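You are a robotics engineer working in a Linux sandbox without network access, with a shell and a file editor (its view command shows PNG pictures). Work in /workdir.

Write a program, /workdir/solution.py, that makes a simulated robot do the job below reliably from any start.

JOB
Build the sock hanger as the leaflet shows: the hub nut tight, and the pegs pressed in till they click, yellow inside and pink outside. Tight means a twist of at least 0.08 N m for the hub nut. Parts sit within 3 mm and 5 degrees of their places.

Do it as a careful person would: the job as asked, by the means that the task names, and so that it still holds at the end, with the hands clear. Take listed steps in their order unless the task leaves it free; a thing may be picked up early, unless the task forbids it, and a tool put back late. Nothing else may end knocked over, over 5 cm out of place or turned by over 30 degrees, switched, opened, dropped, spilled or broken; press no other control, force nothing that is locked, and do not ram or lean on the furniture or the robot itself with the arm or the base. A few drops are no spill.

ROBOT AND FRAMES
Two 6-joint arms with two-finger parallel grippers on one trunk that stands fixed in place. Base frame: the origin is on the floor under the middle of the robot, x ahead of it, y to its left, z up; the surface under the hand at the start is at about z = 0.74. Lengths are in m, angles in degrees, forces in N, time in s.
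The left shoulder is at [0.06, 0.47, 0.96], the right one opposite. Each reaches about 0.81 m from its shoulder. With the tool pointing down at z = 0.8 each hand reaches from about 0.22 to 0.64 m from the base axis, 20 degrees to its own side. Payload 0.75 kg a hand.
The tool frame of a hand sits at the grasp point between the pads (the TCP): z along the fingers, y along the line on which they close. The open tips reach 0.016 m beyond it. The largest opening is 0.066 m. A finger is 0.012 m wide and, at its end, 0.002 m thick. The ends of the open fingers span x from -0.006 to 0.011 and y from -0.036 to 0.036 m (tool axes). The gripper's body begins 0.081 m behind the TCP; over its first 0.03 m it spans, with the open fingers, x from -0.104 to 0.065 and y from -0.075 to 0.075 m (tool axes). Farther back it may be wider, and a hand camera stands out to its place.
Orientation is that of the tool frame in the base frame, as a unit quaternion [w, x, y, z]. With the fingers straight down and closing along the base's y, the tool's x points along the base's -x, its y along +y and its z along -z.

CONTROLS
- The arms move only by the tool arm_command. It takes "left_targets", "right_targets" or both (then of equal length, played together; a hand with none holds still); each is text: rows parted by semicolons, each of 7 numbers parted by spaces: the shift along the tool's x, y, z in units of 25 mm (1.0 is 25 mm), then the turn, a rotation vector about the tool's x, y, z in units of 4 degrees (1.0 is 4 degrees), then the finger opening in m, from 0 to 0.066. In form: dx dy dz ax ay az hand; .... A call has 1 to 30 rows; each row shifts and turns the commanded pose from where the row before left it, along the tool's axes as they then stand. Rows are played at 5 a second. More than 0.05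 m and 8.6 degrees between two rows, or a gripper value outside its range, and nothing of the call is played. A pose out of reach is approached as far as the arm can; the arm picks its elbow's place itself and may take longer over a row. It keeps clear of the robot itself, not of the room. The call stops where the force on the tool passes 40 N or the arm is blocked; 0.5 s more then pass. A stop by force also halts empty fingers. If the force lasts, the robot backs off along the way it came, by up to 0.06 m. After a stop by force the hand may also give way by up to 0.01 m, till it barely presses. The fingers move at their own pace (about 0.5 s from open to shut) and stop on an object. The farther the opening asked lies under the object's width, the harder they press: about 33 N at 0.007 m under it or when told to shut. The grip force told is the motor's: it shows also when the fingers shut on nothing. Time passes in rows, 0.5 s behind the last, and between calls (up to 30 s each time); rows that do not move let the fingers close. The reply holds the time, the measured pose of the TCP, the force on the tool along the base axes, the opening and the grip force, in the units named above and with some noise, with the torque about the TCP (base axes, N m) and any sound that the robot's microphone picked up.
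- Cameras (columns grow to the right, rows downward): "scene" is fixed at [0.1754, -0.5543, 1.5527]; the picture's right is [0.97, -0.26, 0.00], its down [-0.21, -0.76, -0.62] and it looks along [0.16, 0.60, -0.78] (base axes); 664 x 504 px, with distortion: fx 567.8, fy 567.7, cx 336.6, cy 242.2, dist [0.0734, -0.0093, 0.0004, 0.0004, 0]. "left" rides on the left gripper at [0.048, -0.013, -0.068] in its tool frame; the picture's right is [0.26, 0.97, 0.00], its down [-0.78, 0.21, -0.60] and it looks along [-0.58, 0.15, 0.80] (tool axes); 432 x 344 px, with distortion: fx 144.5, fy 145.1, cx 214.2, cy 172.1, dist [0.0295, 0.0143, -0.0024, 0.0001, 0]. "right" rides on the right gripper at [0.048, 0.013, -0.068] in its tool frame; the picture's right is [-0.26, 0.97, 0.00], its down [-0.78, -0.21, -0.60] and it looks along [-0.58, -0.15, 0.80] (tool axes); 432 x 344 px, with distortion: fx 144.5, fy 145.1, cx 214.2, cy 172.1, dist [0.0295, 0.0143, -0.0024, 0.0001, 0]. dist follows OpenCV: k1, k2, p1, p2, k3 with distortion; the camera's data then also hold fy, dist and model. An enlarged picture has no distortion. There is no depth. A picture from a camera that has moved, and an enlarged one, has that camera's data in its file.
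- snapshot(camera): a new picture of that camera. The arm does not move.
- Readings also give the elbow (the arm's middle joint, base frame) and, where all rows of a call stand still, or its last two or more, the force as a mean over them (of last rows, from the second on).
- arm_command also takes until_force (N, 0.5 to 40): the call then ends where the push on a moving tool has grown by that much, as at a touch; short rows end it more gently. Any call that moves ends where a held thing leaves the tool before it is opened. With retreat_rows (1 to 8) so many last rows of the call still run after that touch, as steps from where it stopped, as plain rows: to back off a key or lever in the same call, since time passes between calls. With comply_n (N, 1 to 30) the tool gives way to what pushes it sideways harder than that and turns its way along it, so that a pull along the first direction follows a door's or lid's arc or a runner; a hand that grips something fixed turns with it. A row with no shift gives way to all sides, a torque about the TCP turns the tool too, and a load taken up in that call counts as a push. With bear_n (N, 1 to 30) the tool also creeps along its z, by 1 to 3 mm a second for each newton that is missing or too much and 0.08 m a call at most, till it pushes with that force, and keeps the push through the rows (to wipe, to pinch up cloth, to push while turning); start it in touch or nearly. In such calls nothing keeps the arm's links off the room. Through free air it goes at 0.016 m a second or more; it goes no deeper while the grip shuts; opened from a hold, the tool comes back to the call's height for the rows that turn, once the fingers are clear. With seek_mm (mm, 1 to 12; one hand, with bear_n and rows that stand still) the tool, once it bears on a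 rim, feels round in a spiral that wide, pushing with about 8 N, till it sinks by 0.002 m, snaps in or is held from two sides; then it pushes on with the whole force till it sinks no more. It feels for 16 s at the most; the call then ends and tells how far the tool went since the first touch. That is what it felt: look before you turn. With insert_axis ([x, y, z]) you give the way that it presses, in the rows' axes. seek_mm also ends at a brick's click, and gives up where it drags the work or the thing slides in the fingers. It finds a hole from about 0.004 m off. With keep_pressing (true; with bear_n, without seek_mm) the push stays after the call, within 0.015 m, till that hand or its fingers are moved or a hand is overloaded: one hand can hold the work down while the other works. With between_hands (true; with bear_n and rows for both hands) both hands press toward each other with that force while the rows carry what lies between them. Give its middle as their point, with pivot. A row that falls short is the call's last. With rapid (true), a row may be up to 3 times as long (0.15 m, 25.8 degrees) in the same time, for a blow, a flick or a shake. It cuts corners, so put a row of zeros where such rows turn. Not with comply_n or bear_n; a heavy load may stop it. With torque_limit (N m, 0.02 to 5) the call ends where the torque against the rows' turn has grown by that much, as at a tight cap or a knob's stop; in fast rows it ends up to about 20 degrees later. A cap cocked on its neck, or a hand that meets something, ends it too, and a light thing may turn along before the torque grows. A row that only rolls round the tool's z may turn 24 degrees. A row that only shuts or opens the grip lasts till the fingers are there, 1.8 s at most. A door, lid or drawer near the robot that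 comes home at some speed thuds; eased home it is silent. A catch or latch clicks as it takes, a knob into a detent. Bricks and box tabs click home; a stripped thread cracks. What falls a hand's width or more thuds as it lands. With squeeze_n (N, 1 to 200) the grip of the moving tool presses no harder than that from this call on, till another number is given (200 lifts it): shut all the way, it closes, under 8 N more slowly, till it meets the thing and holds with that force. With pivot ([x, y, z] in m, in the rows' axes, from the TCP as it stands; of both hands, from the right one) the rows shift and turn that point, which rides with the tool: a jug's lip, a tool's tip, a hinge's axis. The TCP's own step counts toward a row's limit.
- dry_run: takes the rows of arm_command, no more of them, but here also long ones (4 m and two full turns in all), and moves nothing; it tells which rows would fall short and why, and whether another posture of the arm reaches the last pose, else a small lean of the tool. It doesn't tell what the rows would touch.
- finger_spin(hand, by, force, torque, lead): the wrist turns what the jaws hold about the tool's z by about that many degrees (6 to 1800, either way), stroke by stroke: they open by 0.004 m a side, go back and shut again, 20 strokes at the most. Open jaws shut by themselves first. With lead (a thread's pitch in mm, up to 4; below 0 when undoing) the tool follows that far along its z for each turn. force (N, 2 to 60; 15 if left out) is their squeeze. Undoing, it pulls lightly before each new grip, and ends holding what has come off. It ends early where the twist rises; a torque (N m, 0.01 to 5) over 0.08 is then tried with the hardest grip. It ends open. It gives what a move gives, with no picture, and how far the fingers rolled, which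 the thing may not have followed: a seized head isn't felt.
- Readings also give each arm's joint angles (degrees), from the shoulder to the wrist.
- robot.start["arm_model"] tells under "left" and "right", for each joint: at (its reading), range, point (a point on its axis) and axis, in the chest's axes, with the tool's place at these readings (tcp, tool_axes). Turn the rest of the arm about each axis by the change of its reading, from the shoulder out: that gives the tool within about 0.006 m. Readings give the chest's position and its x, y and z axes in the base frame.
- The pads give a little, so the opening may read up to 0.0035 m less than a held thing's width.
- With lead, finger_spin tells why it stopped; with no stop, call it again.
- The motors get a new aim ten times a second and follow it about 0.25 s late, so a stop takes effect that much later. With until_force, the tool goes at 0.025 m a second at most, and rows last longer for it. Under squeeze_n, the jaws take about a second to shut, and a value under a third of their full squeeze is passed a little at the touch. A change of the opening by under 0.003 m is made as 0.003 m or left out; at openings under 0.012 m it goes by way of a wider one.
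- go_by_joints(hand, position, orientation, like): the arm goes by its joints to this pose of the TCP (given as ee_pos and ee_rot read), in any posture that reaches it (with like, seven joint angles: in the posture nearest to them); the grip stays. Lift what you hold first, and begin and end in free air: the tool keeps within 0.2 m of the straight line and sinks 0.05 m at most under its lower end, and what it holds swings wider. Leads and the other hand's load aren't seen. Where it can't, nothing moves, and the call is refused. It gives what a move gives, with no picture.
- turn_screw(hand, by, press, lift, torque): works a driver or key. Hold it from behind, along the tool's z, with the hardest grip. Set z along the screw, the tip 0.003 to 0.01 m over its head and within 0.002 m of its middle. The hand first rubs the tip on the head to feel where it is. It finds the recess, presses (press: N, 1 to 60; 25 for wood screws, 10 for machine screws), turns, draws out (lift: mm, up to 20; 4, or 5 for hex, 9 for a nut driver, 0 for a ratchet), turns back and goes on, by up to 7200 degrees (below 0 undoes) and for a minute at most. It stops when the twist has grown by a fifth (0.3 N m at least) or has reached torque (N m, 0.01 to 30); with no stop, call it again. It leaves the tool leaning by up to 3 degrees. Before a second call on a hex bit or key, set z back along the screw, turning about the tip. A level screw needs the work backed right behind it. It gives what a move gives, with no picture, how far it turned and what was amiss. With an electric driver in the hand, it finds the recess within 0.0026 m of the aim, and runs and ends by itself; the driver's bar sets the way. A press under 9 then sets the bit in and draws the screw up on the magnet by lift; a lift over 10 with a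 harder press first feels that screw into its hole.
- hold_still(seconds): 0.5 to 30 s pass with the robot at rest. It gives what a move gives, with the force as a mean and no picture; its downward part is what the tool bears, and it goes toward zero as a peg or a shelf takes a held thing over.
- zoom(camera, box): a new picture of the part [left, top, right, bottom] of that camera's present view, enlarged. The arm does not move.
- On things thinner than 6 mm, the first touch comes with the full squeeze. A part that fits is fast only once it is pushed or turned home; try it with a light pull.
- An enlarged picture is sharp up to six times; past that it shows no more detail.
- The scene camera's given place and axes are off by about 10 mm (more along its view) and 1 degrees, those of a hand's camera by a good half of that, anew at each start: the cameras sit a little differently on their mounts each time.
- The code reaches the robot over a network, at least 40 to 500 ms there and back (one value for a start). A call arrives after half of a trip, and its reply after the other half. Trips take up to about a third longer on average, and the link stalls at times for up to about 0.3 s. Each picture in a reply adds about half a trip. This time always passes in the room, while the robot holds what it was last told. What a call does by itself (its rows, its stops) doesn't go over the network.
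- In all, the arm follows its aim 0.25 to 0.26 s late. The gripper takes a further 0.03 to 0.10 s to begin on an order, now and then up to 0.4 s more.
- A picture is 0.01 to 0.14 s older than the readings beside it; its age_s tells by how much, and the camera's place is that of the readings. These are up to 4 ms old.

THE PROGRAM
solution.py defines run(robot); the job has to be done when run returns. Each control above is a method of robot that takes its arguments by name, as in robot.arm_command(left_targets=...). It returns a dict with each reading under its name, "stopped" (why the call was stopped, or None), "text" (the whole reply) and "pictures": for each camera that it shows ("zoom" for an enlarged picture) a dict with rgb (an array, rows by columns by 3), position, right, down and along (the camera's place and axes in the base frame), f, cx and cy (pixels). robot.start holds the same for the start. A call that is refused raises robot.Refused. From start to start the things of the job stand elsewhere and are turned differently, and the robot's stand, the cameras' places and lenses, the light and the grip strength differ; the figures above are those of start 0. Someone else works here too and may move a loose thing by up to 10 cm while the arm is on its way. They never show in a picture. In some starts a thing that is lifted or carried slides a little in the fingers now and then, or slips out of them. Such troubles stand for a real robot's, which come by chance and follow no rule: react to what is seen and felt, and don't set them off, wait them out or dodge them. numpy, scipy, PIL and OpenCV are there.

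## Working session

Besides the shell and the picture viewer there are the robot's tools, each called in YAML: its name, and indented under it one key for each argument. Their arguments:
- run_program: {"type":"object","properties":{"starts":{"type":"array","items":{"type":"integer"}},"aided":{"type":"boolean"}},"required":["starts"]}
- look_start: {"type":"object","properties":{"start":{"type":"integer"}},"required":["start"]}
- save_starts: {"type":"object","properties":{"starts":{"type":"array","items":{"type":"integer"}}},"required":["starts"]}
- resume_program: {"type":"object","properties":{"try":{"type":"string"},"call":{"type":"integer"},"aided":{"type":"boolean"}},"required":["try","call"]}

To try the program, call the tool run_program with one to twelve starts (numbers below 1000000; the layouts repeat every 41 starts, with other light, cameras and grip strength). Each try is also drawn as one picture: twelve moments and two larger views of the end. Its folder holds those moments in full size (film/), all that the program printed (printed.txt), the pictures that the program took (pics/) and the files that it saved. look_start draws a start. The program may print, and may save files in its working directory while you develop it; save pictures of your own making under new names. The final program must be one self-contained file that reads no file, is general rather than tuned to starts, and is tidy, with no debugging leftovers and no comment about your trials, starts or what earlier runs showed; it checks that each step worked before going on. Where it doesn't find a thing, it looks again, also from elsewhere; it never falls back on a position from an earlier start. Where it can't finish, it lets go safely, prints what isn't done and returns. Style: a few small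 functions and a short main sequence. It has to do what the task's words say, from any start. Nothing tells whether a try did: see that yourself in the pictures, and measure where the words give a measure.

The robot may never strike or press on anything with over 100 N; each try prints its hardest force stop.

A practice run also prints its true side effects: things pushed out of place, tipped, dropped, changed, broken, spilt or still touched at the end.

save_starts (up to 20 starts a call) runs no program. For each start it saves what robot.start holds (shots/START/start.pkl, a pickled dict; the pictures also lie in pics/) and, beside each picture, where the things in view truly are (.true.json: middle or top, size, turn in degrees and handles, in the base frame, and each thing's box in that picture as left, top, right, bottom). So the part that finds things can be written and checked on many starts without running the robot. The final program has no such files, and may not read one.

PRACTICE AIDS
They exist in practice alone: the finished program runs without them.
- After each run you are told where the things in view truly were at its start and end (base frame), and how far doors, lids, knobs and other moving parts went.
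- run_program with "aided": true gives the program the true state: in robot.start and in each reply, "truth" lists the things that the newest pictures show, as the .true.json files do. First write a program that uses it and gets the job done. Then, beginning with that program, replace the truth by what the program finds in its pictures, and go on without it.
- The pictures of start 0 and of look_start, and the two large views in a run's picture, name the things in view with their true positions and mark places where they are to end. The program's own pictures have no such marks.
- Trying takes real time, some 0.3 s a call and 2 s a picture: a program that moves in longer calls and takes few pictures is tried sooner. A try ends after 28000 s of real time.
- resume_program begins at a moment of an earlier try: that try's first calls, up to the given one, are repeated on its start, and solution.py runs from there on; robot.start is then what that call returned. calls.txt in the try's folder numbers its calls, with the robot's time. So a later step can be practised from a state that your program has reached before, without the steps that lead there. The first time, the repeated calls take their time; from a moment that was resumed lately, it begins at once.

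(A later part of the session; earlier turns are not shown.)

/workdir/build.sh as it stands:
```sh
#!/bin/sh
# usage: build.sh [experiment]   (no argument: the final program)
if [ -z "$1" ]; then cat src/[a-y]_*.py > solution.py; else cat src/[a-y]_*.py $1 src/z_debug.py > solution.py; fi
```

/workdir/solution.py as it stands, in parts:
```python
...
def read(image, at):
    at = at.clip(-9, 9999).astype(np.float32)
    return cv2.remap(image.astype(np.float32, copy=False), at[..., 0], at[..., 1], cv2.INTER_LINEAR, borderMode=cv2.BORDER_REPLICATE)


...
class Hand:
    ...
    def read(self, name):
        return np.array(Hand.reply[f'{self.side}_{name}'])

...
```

```bash
cd /workdir; cat src/g_job.py; cat src/z_debug.py dev/log.py
```

```text
# ---------------------------------------------------------------- the job

TIPPED = 52


def persist(step, table, *arguments, tries=8):
    """Repeats a step that runs into trouble, until so many tries have added no part to the hanger."""
    setbacks = []
    while True:
        try:
            if setbacks:
                start_over(table)
            return step(table, *arguments)
        except Trouble as trouble:
            setbacks.append(len(table.hanger.parts))
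            if setbacks.count(setbacks[-1]) == tries:
                raise
            print(f'{trouble}; trying again')


def start_over(table):
    """Doubts all places, and puts back what is held unless it is a peg."""
    for thing in (table.hanger, table.board, table.nut):
        thing.seen_by = None
    for hand in table.hands:
        if hand.held:
            hand.lift(50)
            if hand.held.shape.colour not in PEGS:
                put(hand, hand.origin)


def look_round(table):
    """Finds the cameras' places, the hands' tilt, the parts and the free room."""
    for hand in table.hands:
        table.use(hand).find_fingers()
    table.survey(table.hands[::-1])
    table.find(table.hanger, table.left)
    table.find(table.board, table.right)
    table.survey(table.hands[::-1])
    table.find(table.nut)
    table.measure_room()


def place_hub(table):
    """Brings the hub to where the left hand reaches its free pins and the arms have room."""
    def grips(T):
        return [T @ seat @ ARM_GRIPS[0] for seat in hanger.free_seats()]

    def roll(T):
        return max(abs(hand.roll(grip)) for grip in grips(T))

    def efforts(T):
        return np.array([min(60, effort(hand, grip, HOLDS[ARM].opening, table.pegs())) for grip in grips(T)])

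    hand, hanger = table.left, table.hanger
    for moves in range(4):
        table.find(hanger, hand if hand.distance(hanger.pose[:3, 3]) < 600 else None)
        table.survey([hand])
        cost = 2 * hand.toil(GRID, 65) + table.crowding(hanger, 160)
        spots = table.spots(hanger, cost + .1 * (160 - gap_to(GRID, table.loose_arms())).clip(0))
        spots = [(total + efforts(spot).sum(), spot) for total, spot in spots if roll(spot) < 160]
        gain = cost[cell_of(hanger.pose)] - cost[cell_of(min(spots, key=lambda spot: spot[0])[1])]
        workable = roll(hanger.pose) < 168 and efforts(hanger.pose).min() < 60
        if moves == 3 or (workable and gain < (90 if hanger.arms or moves else 50)):
            return
        bring(table, hanger, hanger.handle, spots)


def fetch(table, thing, grips, goals):
    """Takes the thing with the left hand from straight above, after bringing it nearer if need be.

    Returns the number of the goal that this grip suits best.
    """
    hand, part = table.left, thing.parts[0]
    for _ in range(5):
        hold = HOLDS[part.shape]._replace(grips=grips, leans=UPRIGHT)
        choice = plan(table, [hand], hold, [thing.where(part)], goals, (25, 999), thing)
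        if choice:
            table.find(thing, hand)
            take(hand, thing, part, choice.grip, 45)
            return choice.goal
        cost = 2 * hand.toil(GRID, 35) + table.crowding(thing, 65) + .05 * norm(GRID - thing.pose[:3, 3], axis=2)
        bring(table, thing, part, [spot for spot in table.spots(thing, cost) if abs(hand.roll(spot[1])) > 40])
        table.find(thing, hand)
    raise Trouble(f'the {thing.name} does not get within reach')


def find_arm(table):
    """A loose arm: first those that lie in the hanger's way, then those that are easiest to reach."""
    arm = Arm(table.hanger)
    for shift in (0, -70, 70):
        if shift:
            table.survey(table.hands[::-1], shift)
        cells = table.loose_arms()
        for _ in range(10):
            if len(cells):
                cost = norm(cells[:, :2] - table.hanger.pose[:2, 3], axis=1).clip(0, 170) + 20 * (45 - gap_to(cells, arm.seated)).clip(0)
                cost += .05 * table.left.distance(cells) + .5 * (STAND + 40 - cells[:, 0]).clip(0)
                around = norm(cells - cells[cost.argmin()], axis=1) < 70
                if table.inspect(arm, pose(*cells[around].mean(0)[:2], TABLE), table.left):
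                    return arm
                cells = cells[~around]
    raise Trouble('no loose arm is to be seen')


def roll_over(table, arm):
    """Stands an arm that lies on its side or back on an edge, and wipes it off the fingers: it tips a quarter turn."""
    hand, part, side = table.left, arm.parts[0], arm.parts[0].shape
    way = -np.sign(ROLLS[side])
    under_hand = np.array([(x, -y * way, 0) for x in range(-85, 86, 10) for y in range(0, 151, 10)])
    cost = (abs(hand.distance(GRID) - 560) - 60).clip(0) + (STAND + 130 - GRID[..., 0]).clip(0) + table.crowding(arm, 70)
    spots = [(cost, spot) for cost, spot in table.spots(arm, cost, under_hand)
             if abs(wrap(yaw_of(spot) + 90 * way - hand.bearing(spot))) < 65]
    goals = [(cost, spot @ part.home @ pose(z=9, lean=(TIPPED * way, 0, 0))) for cost, spot in spots]
    goal = goals[fetch(table, arm, [raised(grip, 5.5) for grip in ARM_GRIPS], goals)][1]
    if part.shape is not side:
        raise Trouble('the arm lies otherwise than it seemed')
    set_down(hand, goal, 115)
    hand.unload()
    hand.grip(hand.width() + 5)
    hand.held = None
    hand.move(pose(*30 * goal[:2, 2]) @ hand.at(), step=2)
    hand.lift(60)


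def seat_arm(table):
    hand, hanger = table.left, table.hanger
    place_hub(table)
    arm, others, seats = find_arm(table), table.loose_arms(), hanger.free_seats()
    if arm.parts[0].shape is ARM:
        others = others[gap_to(others, carried(arm.where(arm.parts[0]), SPINE)) > 30]
        goals = [(5 * max(0, 40 - gap_to(carried(hanger.pose @ seat, SPINE), others).min()), hanger.pose @ seat) for seat in seats]
        part = Part(ARM, seats[fetch(table, arm, ARM_GRIPS[:1], goals)], SWINGS)
    else:
        roll_over(table, arm)
    if arm.parts[0].shape is not ARM:
        raise Trouble('an arm was not lying on its feet')
    height = insert(hand, hanger, part, 10.2, 8 + table.headroom(arm, arm.pose, hanger.pose))
    hand.move(raised(hand.at(), -1.5 - height), step=2.5)
    if compare(hand, hanger, part)[2] > 2.5:
        raise Trouble('the arm does not go down on its pin')
    leave(table, hand, part)


def seat_arms(table):
    while table.hanger.free_seats():
        seat_arm(table)


def screw(hand, angle, force, **options):
    """Turns the held nut clockwise while pressing on it. False if the turn was stopped."""
    n = int(np.ceil(angle / 22.5))
    return hand.play([np.zeros(6)] * 4 + [np.r_[np.zeros(5), angle / n]] * n, bear_n=force, **options)


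def start_nut(table):
    """Sets the nut on the post, where its thread catches."""
    hand, hanger = table.left, table.hanger
    if hanger.handle.shape is NUT:
        return
    table.find(hanger, hand)
    table.find(table.nut)
    table.patches = []
    grips = [grip @ ON_AXIS for grip in HOLDS[NUT].grips]
    fetch(table, table.nut, grips, [(0, hanger.pose @ pose(0, 0, NUT_HOME, yaw)) for yaw in AROUND])
    yaw = hand.bearing(hanger.pose) + 180 - yaw_of(hanger.pose @ inv(hand.held.home))
    part = Part(NUT, pose(0, 0, NUT_HOME, yaw), SCREWED)
    clear = 8 + table.headroom(table.nut, table.nut.pose, hanger.pose)
    part.place = raised(part.home, insert(hand, hanger, part, 13.7, clear))
    screw(hand, 150, 8)
    leave(table, hand, part)


def tighten_nut(table):
    """Screws the nut down until the hanger, pressed hard on the table, turns along with it."""
    hand, hanger = table.left, table.hanger
    nut = hanger.handle
    for _ in range(16):
        table.find(hanger, hand)
        yaw = hand.bearing(hanger.pose) + 180 + 150 - yaw_of(hanger.where(nut))
        approach(hand, hanger, nut, pose(yaw=yaw) @ HOLDS[NUT].grips[0] @ ON_AXIS)
        before, height = yaw_of(hanger.pose), nut.place[2, 3] - NUT_HOME
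        turned = screw(hand, 300, 17, torque_limit=.14)
        hand.let_go(30)
        table.find(hanger, hand, afresh=True)
        if height < 1.2 and (not turned or abs(wrap(yaw_of(hanger.pose) - before)) > 25):
            nut.give, nut.place, nut.fast = None, nut.home, True
            return
    raise Trouble('the nut does not get tight')


def choose_site(table):
    """The hand that is to set most of the pegs, and the place near it where the hanger can be turned round."""
    options = []
    for hand in table.hands:
        cost = 3 * table.crowding(table.hanger, 160) + 3 * (table.left.distance(GRID) - 630).clip(0)
        cost += 2 * np.minimum(*(either.toil(GRID) for either in table.hands))
        cost += .5 * hand.toil(GRID, 110) + 3 * (hand.distance(GRID) - 630).clip(0)
        options.append((cost.min() + 5 * max(0, hand.distance(table.pegs()).max() - 600), hand, cheapest(cost)))
    return min(options, key=lambda option: option[0])[1:]


def turn_hanger(table, hand, site, colour, starts, hold):
    """Sets the hanger down at the site, turned so that pegs taken at these starts get easily into its empty holes."""
    def holes(spot):
        return [spot @ arm.home @ HOLES[colour] for arm in hanger.free_arms(colour)]

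    def cost(spot):
        pegs = np.vstack([table.pegs(hanger), carried(spot @ inv(hanger.pose), table.pegs(table.board))])
        taking = [min(effort(hand, start @ grip, hold.opening, pegs) for start in starts) + norm(lean_of(grip)) / 2
                  for grip in hold.grips]
        setting = [[effort(hand, hand.strained(10, hole @ grip), hold.opening, pegs) for grip in hold.grips] for hole in holes(spot)]
        totals = np.add(taking, setting).min(1)
        return 2 * totals.clip(0, 40).sum() + min(totals.min(), 200)

    def works(spot):
        before, hanger.pose = hanger.pose, spot
        choice = plan(table, [hand], hold, starts, [(0, hole) for hole in holes(spot)])
        hanger.pose = before
        return bool(choice)

    hanger = table.hanger
    spots = [pose(*site[:2], hanger.pose[2, 3]) @ turn for turn in turns(10)]
    spots = sorted((spot for spot in spots if norm(six(inv(hanger.pose) @ spot)[[0, 1, 5]]) > 20), key=cost)[:18]
    bring(table, hanger, hanger.handle, [(cost(spot) + 200 * (not works(spot)), spot) for spot in spots])


def swivel_peg(table, main, peg):
    """The other hand turns a far peg in its slot, so that the main hand can reach it by leaning along its length."""
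    board, hand, hold = table.board, next(hand for hand in table.hands if hand is not main), HOLDS[peg.shape]
    start, grips = level(board.where(peg)), [flip @ grip for flip in FLIPS for grip in hold.grips]
    turn = pose(yaw=wrap(main.bearing(start) + 20 - yaw_of(start), 180))
    choice = plan(table, [hand], hold._replace(grips=grips, push=0), [start], [(0, start @ turn)], (20, 20))
    if choice and abs(yaw_of(turn)) > 10:
        table.find(board, hand)
        approach(hand, board, peg, choice.grip)
        hand.move(hand.at() @ inv(choice.grip) @ turn @ choice.grip)
        hand.let_go(80)
        peg.home, peg.place = peg.home @ turn, peg.place @ turn
        table.find(board, main)


def fetch_peg(table, main, site, colour):
    """Takes a peg of this colour with a grip that suits one of the empty holes. Returns the hand that holds it."""
    hanger, board, hold = table.hanger, table.board, HOLDS[PEGS[colour]]
    if not board.pegs([colour]):
        raise Trouble(f'no {colour} peg is left in the board')
    for limit in (0, 40, 80, 999):
        table.find(hanger)
        table.find(board)
        pegs = [(peg, flip) for peg in board.pegs([colour]) for flip in FLIPS]
        starts = [level(board.where(peg)) @ flip for peg, flip in pegs]
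        goals = [(0, hanger.where(arm) @ HOLES[colour]) for arm in hanger.free_arms(colour)]
        choice = (plan(table, table.hands, hold._replace(grips=hold.grips[:7]), starts, goals, (20, 20))
                  or plan(table, [main], hold, starts, goals, (999, limit)))
        if choice:
            hand, (peg, flip) = choice.hand, pegs[choice.start]
            table.find(hanger, hand)
            table.find(board, hand)
            peg.home, peg.place = peg.home @ flip, peg.place @ flip
            take(hand, board, peg, choice.grip, 85)
            board.parts.remove(peg)
            board.seen_by = hand
            return hand
        stretches = [min(main.stretch(start @ grip) for grip in hold.grips) for start in starts]
        if limit == 0 and min(stretches) > 575:
            swivel_peg(table, main, pegs[np.argmin(stretches)][0])
        else:
            turn_hanger(table, main, site, colour, starts, hold)
    raise Trouble(f'no {colour} peg and hole are within reach')


def set_peg(table, main, site, colour):
    hanger = table.hanger
    hand = next((hand for hand in table.hands if hand.held), None) or fetch_peg(table, main, site, colour)
    parts = [Part(PEGS[colour], HOLES[colour], SNAPPED, arm) for arm in hanger.free_arms(colour)]
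    hold = HOLDS[PEGS[colour]]._replace(grips=[inv(hand.held.home)])
    table.find(hanger, hand)
    start = hand.at() @ hand.held.home
    choice = plan(table, [hand], hold, [start], [(0, hanger.where(part)) for part in parts])
    if not choice:
        turn_hanger(table, hand, site, colour, [start], hold)
        raise Trouble(f'no hole for the {colour} peg is within reach')
    part, hand.clicked = parts[choice.goal], False
    insert(hand, hanger, part, 9.8)
    for _ in range(3):
        hand.press(CLICK)
        part.fast = hand.clicked or compare(hand, hanger, part)[2] < 1
        if part.fast:
            break
        hand.unload()
    leave(table, hand, part)


def set_pegs(table, main, site, colour):
    while table.hanger.free_arms(colour):
        set_peg(table, main, site, colour)


def place_hanger(table):
    """Brings the hanger to where the left hand reaches the ends of all its arms."""
    hanger = table.hanger
    cost = table.left.toil(GRID, 140) + table.crowding(hanger, 160)
    for _ in range(3):
        table.find(hanger)
        if cost[cell_of(hanger.pose)] > cost.min() + 30:
            bring(table, hanger, hanger.handle, table.spots(hanger, cost))


def nudge(table, arm, angle):
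    """Turns an arm by nearly closing the fingers round the place to which its pink peg is to come."""
    hanger, start = table.hanger, table.hanger.where(arm)
    grips = [pose(yaw=angle) @ raised(HOLES['pink'], 16) @ flip @ pitch for flip in FLIPS for pitch in PITCHES]
    choice = plan(table, table.hands, Hold(60, 14, 50, grips), [start], [(0, start)])
    if not choice:
        raise Trouble('an arm that has swung aside is out of reach')
    hand = choice.hand
    table.find(hanger, hand)
    hand.gap = 60
    hover(hand, hanger, arm, choice.grip, 50)
    hand.grip(14)
    hand.grip(36)
    hand.lift(70)
    table.find(hanger, hand, afresh=True)


def align_arms(table):
    """Brings each arm that has swung aside back to the middle of its slot. A push that falls short is made longer."""
    hanger, beyond = table.hanger, np.full(6, .8)
    place_hanger(table)
    table.find(hanger, table.left)
    for pushes in range(28):
        swings = hanger.swings()
        k = abs(swings).argmax()
        if abs(swings[k]) < .85 + pushes / 50:
            return
        nudge(table, hanger.arms[k], np.clip(-swings[k] - np.sign(swings[k]) * beyond[k], -9, 9))
        if abs(swings[k]) < 5:
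            beyond[k] = np.clip(beyond[k] + .7 * np.sign(swings[k]) * hanger.swings()[k], 0, 3)
    raise Trouble('the arms do not stay in line')


def check_pegs(table):
    loose = [peg for peg in table.hanger.pegs() if not peg.fast or peg.match < .2]
    if loose:
        raise Trouble(f'{len(loose)} of the pegs did not click or do not show in their holes')


def undone(hanger):
    fast = [part.shape.colour for part in hanger.parts if part.fast]
    return (f'{len(hanger.free_seats())} arms to seat, {1 - fast.count("white")} nut to tighten, '
            f'{6 - fast.count("yellow")} yellow and {6 - fast.count("pink")} pink pegs to press in')


def withdraw(table):
    for hand in table.hands:
        try:
            if hand.held:
                hand.lift(50)
                put(hand, hand.origin)
            table.park(hand)
        except Trouble as trouble:
            print(f'The {hand.side} hand did not withdraw: {trouble}.')


def run(robot):
    table = Table(robot)
    try:
        persist(look_round, table, tries=2)
        persist(seat_arms, table)
        persist(start_nut, table)
        persist(tighten_nut, table)
        hand, site = choose_site(table)
        persist(set_pegs, table, hand, site, 'yellow')
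        persist(set_pegs, table, hand, site, 'pink')
        persist(align_arms, table, tries=4)
        check_pegs(table)
    except (Trouble, ValueError) as trouble:
        print(f'Not finished: {trouble}. Left: {undone(table.hanger)}.')
    withdraw(table)


# ================================================================ development only
import pickle, time
np.set_printoptions(precision=1, suppress=True, linewidth=220)
FILM = []
def draw(picture, items, tag=''):
    im = picture.rgb.copy(); view = inv(picture.eye); items = [(m, view @ T, c) for m, T, c in items]
    for k, (m, T, c) in enumerate(items):
        X = carried(T, m.points[m.visible(T, [(a, b) for j, (a, b, _) in enumerate(items) if j != k])])
        for u in picture.pixels(X[X[:, 2] > 10]): cv2.circle(im, tuple(int(round(a * 16)) for a in u.clip(-2e3, 2e3)), 10, c, -1, cv2.LINE_AA, 4)
    im = cv2.resize(im, (432, 344)); cv2.putText(im, '%d %s' % (len(FILM), tag), (3, 14), 0, .5, (0, 0, 255), 1); FILM.append(cv2.imencode('.jpg', im, [1, 92])[1])
def savefilm():
    for k in range(0, len(FILM), 20):
        o = [cv2.imdecode(a, 1) for a in FILM[k:k + 20]]; o += [o[0] * 0] * (-len(o) % 4); cv2.imwrite('f%02d.jpg' % (k // 20), np.vstack([np.hstack(o[i:i + 4]) for i in range(0, len(o), 4)])[:, :, ::-1])
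_pinit = Picture.__init__
def _p(self, data, eye, wood): _pinit(self, data, eye, wood); self.rgb = data['rgb']; self.data = data
Picture.__init__ = _p
_fit = fit
def fit(picture, parts, guesses, blockers=(), *a, **kw):
    T, q = _fit(picture, parts, guesses, blockers, *a, **kw)
    draw(picture, [(p.shape, T @ p.in_model(), (255, 0, 0)) for p in parts] + [(m, P, (0, 0, 255)) for m, P in blockers], 'q%.2f t%.0f' % (q, Hand.reply['clock']))
    return T, q
PICS = []
_look = Hand.zoom
def _lk(self, points):
    p = _look(self, points); d = p.data
    PICS.append(dict(d, rgb=cv2.imencode('.jpg', d['rgb'], [1, 95])[1], eye=p.eye, at=self.at(), gap=self.width(), side=self.side, wood=self.wood, frame=len(FILM), truth=truth(), clock=Hand.reply['clock']))
    T = frame(Rotation.from_quat(np.roll(self.read('ee_rot'), -1)).as_matrix(), 1000 * self.read('ee_pos'))
    e = carried(inv(T), 1000 * np.array(d['position'])) - [48, -13 * self.sign, -68]
    e = e - self.__dict__.setdefault("e0", e)
    if norm(e) > 2.5: print('   MOVING', len(FILM), e)
    return p
Hand.zoom = _lk
_play = Hand.play
def _pl(self, rows, **kw):
    ok = _play(self, rows, **kw)
    extra = [l for l in Hand.reply['text'].split('\n') if not l.startswith(('left_', 'right_', 'clock', 'chest', 'left joints', 'right joints', 'truth', 'stops so'))]
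    if extra: print('   >>', Hand.reply['clock'], extra)
    return ok
Hand.play = _pl
def state(h, tag=''):
    print(tag, 't', Hand.reply['clock'], 'at', h.at()[:3, 3], 'yaw %.1f' % yaw_of(h.at()), lean_of(h.at())[:2], 'F', h.read('contact_force'), 'M', h.read('ft_torque') * 100, 'gap %.1f' % h.width())
def truth(name=''):
    return [(t['name'], np.array(t['centre']) * 1000, t['yaw'], t['tilt']) for t in Hand.reply.get('truth') or [] if name in t['name']]
_run = run
class Capped(Exception): pass
CAP = globals().get('CAP', 5200)
class Counted:
    def __init__(s, robot): s.__dict__['r'] = robot
    def __setattr__(s, k, v): setattr(s.r, k, v)
    def __getattr__(s, k):
        v = getattr(s.r, k)
        if k in ('start', 'Refused'): return v
        def g(**kw):
            NCALL[0] += 1
            if Hand.reply and Hand.reply['clock'] > CAP: raise Capped
            return v(**kw)
        return g
def run(robot):
    import sys, io
    t = time.process_time(); robot = Counted(robot); out, sys.stdout = sys.stdout, open('log.txt', 'w')
    if 'left' not in robot.start.get('pictures', {}) or 'right' not in robot.start.get('pictures', {}):
        a, b = robot.snapshot(camera='left'), robot.snapshot(camera='right'); robot.start = {**robot.start, **b, 'pictures': {**a['pictures'], **b['pictures']}}
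    try: _run(robot)
    except Capped: print('CAPPED')
    finally:
        savefilm(); pickle.dump(PICS, open('pics.pkl', 'wb')); pickle.dump(STATES, open('states.pkl', 'wb'))
        if truth('hanger'): pickle.dump(Hand.reply['truth'], open('truth.pkl', 'wb'))
        print('cpu %.0f' % (time.process_time() - t), 'frames', len(FILM), 'pictures', len(PICS)); sys.stdout.close(); sys.stdout = out
        print(''.join([l for l in open('log.txt') if not l.startswith((' ', '==', 'tilts'))][-12:]))


def _wrap(name, after=None):
    f = globals()[name]
    def g(*a, **k):
        r = f(*a, **k)
        if after: print(' ', name, 'f%d t%.0f' % (len(FILM), Hand.reply['clock']), *after(r, *a))
        return r
    globals()[name] = g
_wrap('compare', lambda r, h, H, *a: (r, 'q%.2f %.2f' % (h.held.match, H.match), 'F%.0f' % h.load(), six(inv(h.held.home) @ h.held.place)[[0, 2, 4]]))
_wrap('take', lambda r, h, th, p, g, ht: (h.side, th.name, th.where(p)[:3, 3], 'q%.2f gap %.1f' % (th.match, h.width()), 'lean %.0f' % norm(lean_of(g)), six(inv(h.held.home) @ h.held.place)[:3]))
_wrap('put', lambda r, h, g, ht=100: (g[:3, 3], round(yaw_of(g)), 'height', ht))
_wrap('drag', lambda r, t, hs, th, p: (th.name, th.pose[:3, 3]))
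_wrap('nudge', lambda r, t, arm, a: (t.hanger.arms.index(arm), '%.1f' % a, t.hanger.swings()))
_wrap('leave', lambda r, t, h, p: ('q%.2f part %.2f' % (t.hanger.match, p.match), p.shape.colour, h.clicked, six(inv(p.home) @ p.place)))
_wrap('screw', lambda r, h, a, f: (r, a, 'roll %.0f' % h.roll(h.at()), 'z %.1f' % h.at()[2, 3], h.read('ft_torque')[2] * 100))
_wrap('swivel_peg', lambda r, t, h, p: (yaw_of(p.home),))
_wrap('roll_over', lambda r, t, a: (truth('arm'),))
_wrap('set_down', lambda r, h, g, ht: (six(inv(g) @ h.at() @ h.held.home), 'F%.0f' % h.load()))
_wrap('choose_site', lambda r, t: (r[0].side, r[1]))
_wrap('hover', lambda r, h, th, p, g, ht: (h.side, th.name, 'q%.2f' % th.match, 'lean %.0f' % norm(lean_of(g)), 'stretch %.0f' % h.stretch(h.at()), 'off', six(inv(level(th.where(p)) @ g) @ h.at())[:3], *([g[:3, 3], th.swings()] if ht == 50 else [])))
_st = Hand.straighten
def _s(self, T):
    if norm(lean_of(T)) > 2.5: print('   tilt', self.side, 'f%d' % len(FILM), lean_of(T)[:2], six(frame(self.tilt, [0, 0, 0]))[3:5])
    return _st(self, T)
Hand.straighten = _s
def _save(name):
    f = globals()[name]
    def g(table, *a):
        hs = [dict((k, v) for k, v in h.__dict__.items() if k != 'robot') for h in table.hands]
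        STATES.append((name, NCALL[0], pack(table), a and (a[0].side, a[1], a[2]))); print('==', name, 'call', NCALL[0], 't%.0f' % Hand.reply['clock'])
        return f(table, *a)
    globals()[name] = g
STATES, NCALL = [], [0]
def _shapes(): return dict(hub=HUB, arm=ARM, nut=NUT, plate=PLATE, **PEGS)
def pack(table):
    name = {id(v): k for k, v in _shapes().items()}
    def parts(t): return [(name[id(p.shape)], p.home.copy(), p.give, t.parts.index(p.parent) if p.parent else None, p.place.copy()) for p in t.parts]
    return dict(hands=[dict(camera=h.camera, tilt=h.tilt, wood=h.wood, gap=h.gap, leaflet=h.leaflet) for h in table.hands], room=table.room, patches=list(table.patches),
                things=[(t.pose, parts(t)) for t in (table.hanger, table.board, table.nut)])
def unpack(robot, d):
    table = Table(robot); table.room, table.patches = d['room'], d['patches']
    for h, v in zip(table.hands, d['hands']): h.__dict__.update(v)
    for t, (T, parts) in zip((table.hanger, table.board, table.nut), d['things']):
        t.pose, t.parts = T, []
        for n, home, give, parent, place in parts:
            if n in HOLES and parent is not None: home, give, place = HOLES[n], SNAPPED, place if norm((place - HOLES[n])[:3, 3]) < 3 else HOLES[n]
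            if n == 'arm': home = min(SEATS, key=lambda s: norm(s - home))
            t.parts.append(Part(_shapes()[n], home, give, None if parent is None else t.parts[parent])); t.parts[-1].place = place; t.parts[-1].fast = True
    return table
for _n in ('seat_arm', 'start_nut', 'tighten_nut', 'set_peg', 'align_arms'): _save(_n)
_ins = Table.inspect
def _i(self, thing, place, hand=None):
    r = _ins(self, thing, place, hand)
    print(' inspect', thing.name, 'f%d t%.0f' % (len(FILM), Hand.reply['clock']), place[:2, 3], r, 'q%.2f' % thing.match, *((thing.seen_by.side, thing.pose[:3, 3], round(yaw_of(thing.pose))) if r else ()), thing.swings() if thing.name == 'hub' and thing.arms else (ROLLS[thing.parts[0].shape], lean_of(thing.pose)[:2], len(thing.neighbours)) if thing.name == 'arm' and r else '')
    return r
Table.inspect = _i
_mr = Table.measure_room
def _m(self):
    _mr(self); im = np.dstack([self.room.clip(0, 200).astype(np.uint8)] * 3)
    for c, v in (('white', (255, 0, 0)), ('teal', (0, 255, 255)), ('peg', (255, 255, 0))):
        for cells in self.cells(c): i = ((cells[:, :2] - GRID[0, 0, :2]) / CELL).astype(int); im[i[:, 0], i[:, 1]] = v
    FILM.append(cv2.imencode('.jpg', cv2.resize(im[::-1, ::-1], (432, 344), interpolation=0))[1]); print('tilts', [np.degrees(Rotation.from_matrix(h.tilt).as_rotvec()) for h in self.hands])
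Table.measure_room = _m
_plan = plan
def plan(table, hands, hold, starts, goals, *a, **k):
    n, t0 = NCALL[0], time.process_time(); r = _plan(table, hands, hold, starts, goals, *a, **k)
    if not r or NCALL[0] - n > 4: print('   plan', r and r.hand.side, 'calls', NCALL[0] - n, 'cpu %.1f' % (time.process_time() - t0), starts[0][:2, 3], *a[:1])
    return r
_sk = Hand.skirt
def _k(self, a, b, r):
    w = _sk(self, a, b, r)
    if len(w) > 2: print('   skirt', self.side, round(r), *[T[:2, 3] for T in w])
    return w
Hand.skirt = _k
_ff = Hand.find_fingers
def _f(self):
    c = self.camera; _ff(self); print('fingers', self.side, six(self.camera @ inv(c)), 'f%d' % len(FILM))
Hand.find_fingers = _f
for _c in (Thing, Board):
    def _fo(self, hand, part, _f=_c.follow):
        T = self.where(part); r = _f(self, hand, part)
        print('   follow', hand.side, self.name, 'f%d' % len(FILM), r, 'q%.2f' % self.match, six(inv(T) @ self.where(part))[[0, 1, 2, 5]])
        return r
    _c.follow = _fo
```

```bash
cd /workdir; cp -r src dev/src_054; ./build.sh; python dev/lint.py; ./build.sh dev/log.py; python -c "import ast;ast.parse(open('solution.py').read())"
```

```text
long track 40
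unused def run
unused arg possible picture
unused arg hinders points
unused arg focus part
unused arg follow part
1638 lines; longest 139 over 130: 10 triple blanks 0 end "nger)}.')\n    withdraw(table)\n"
```

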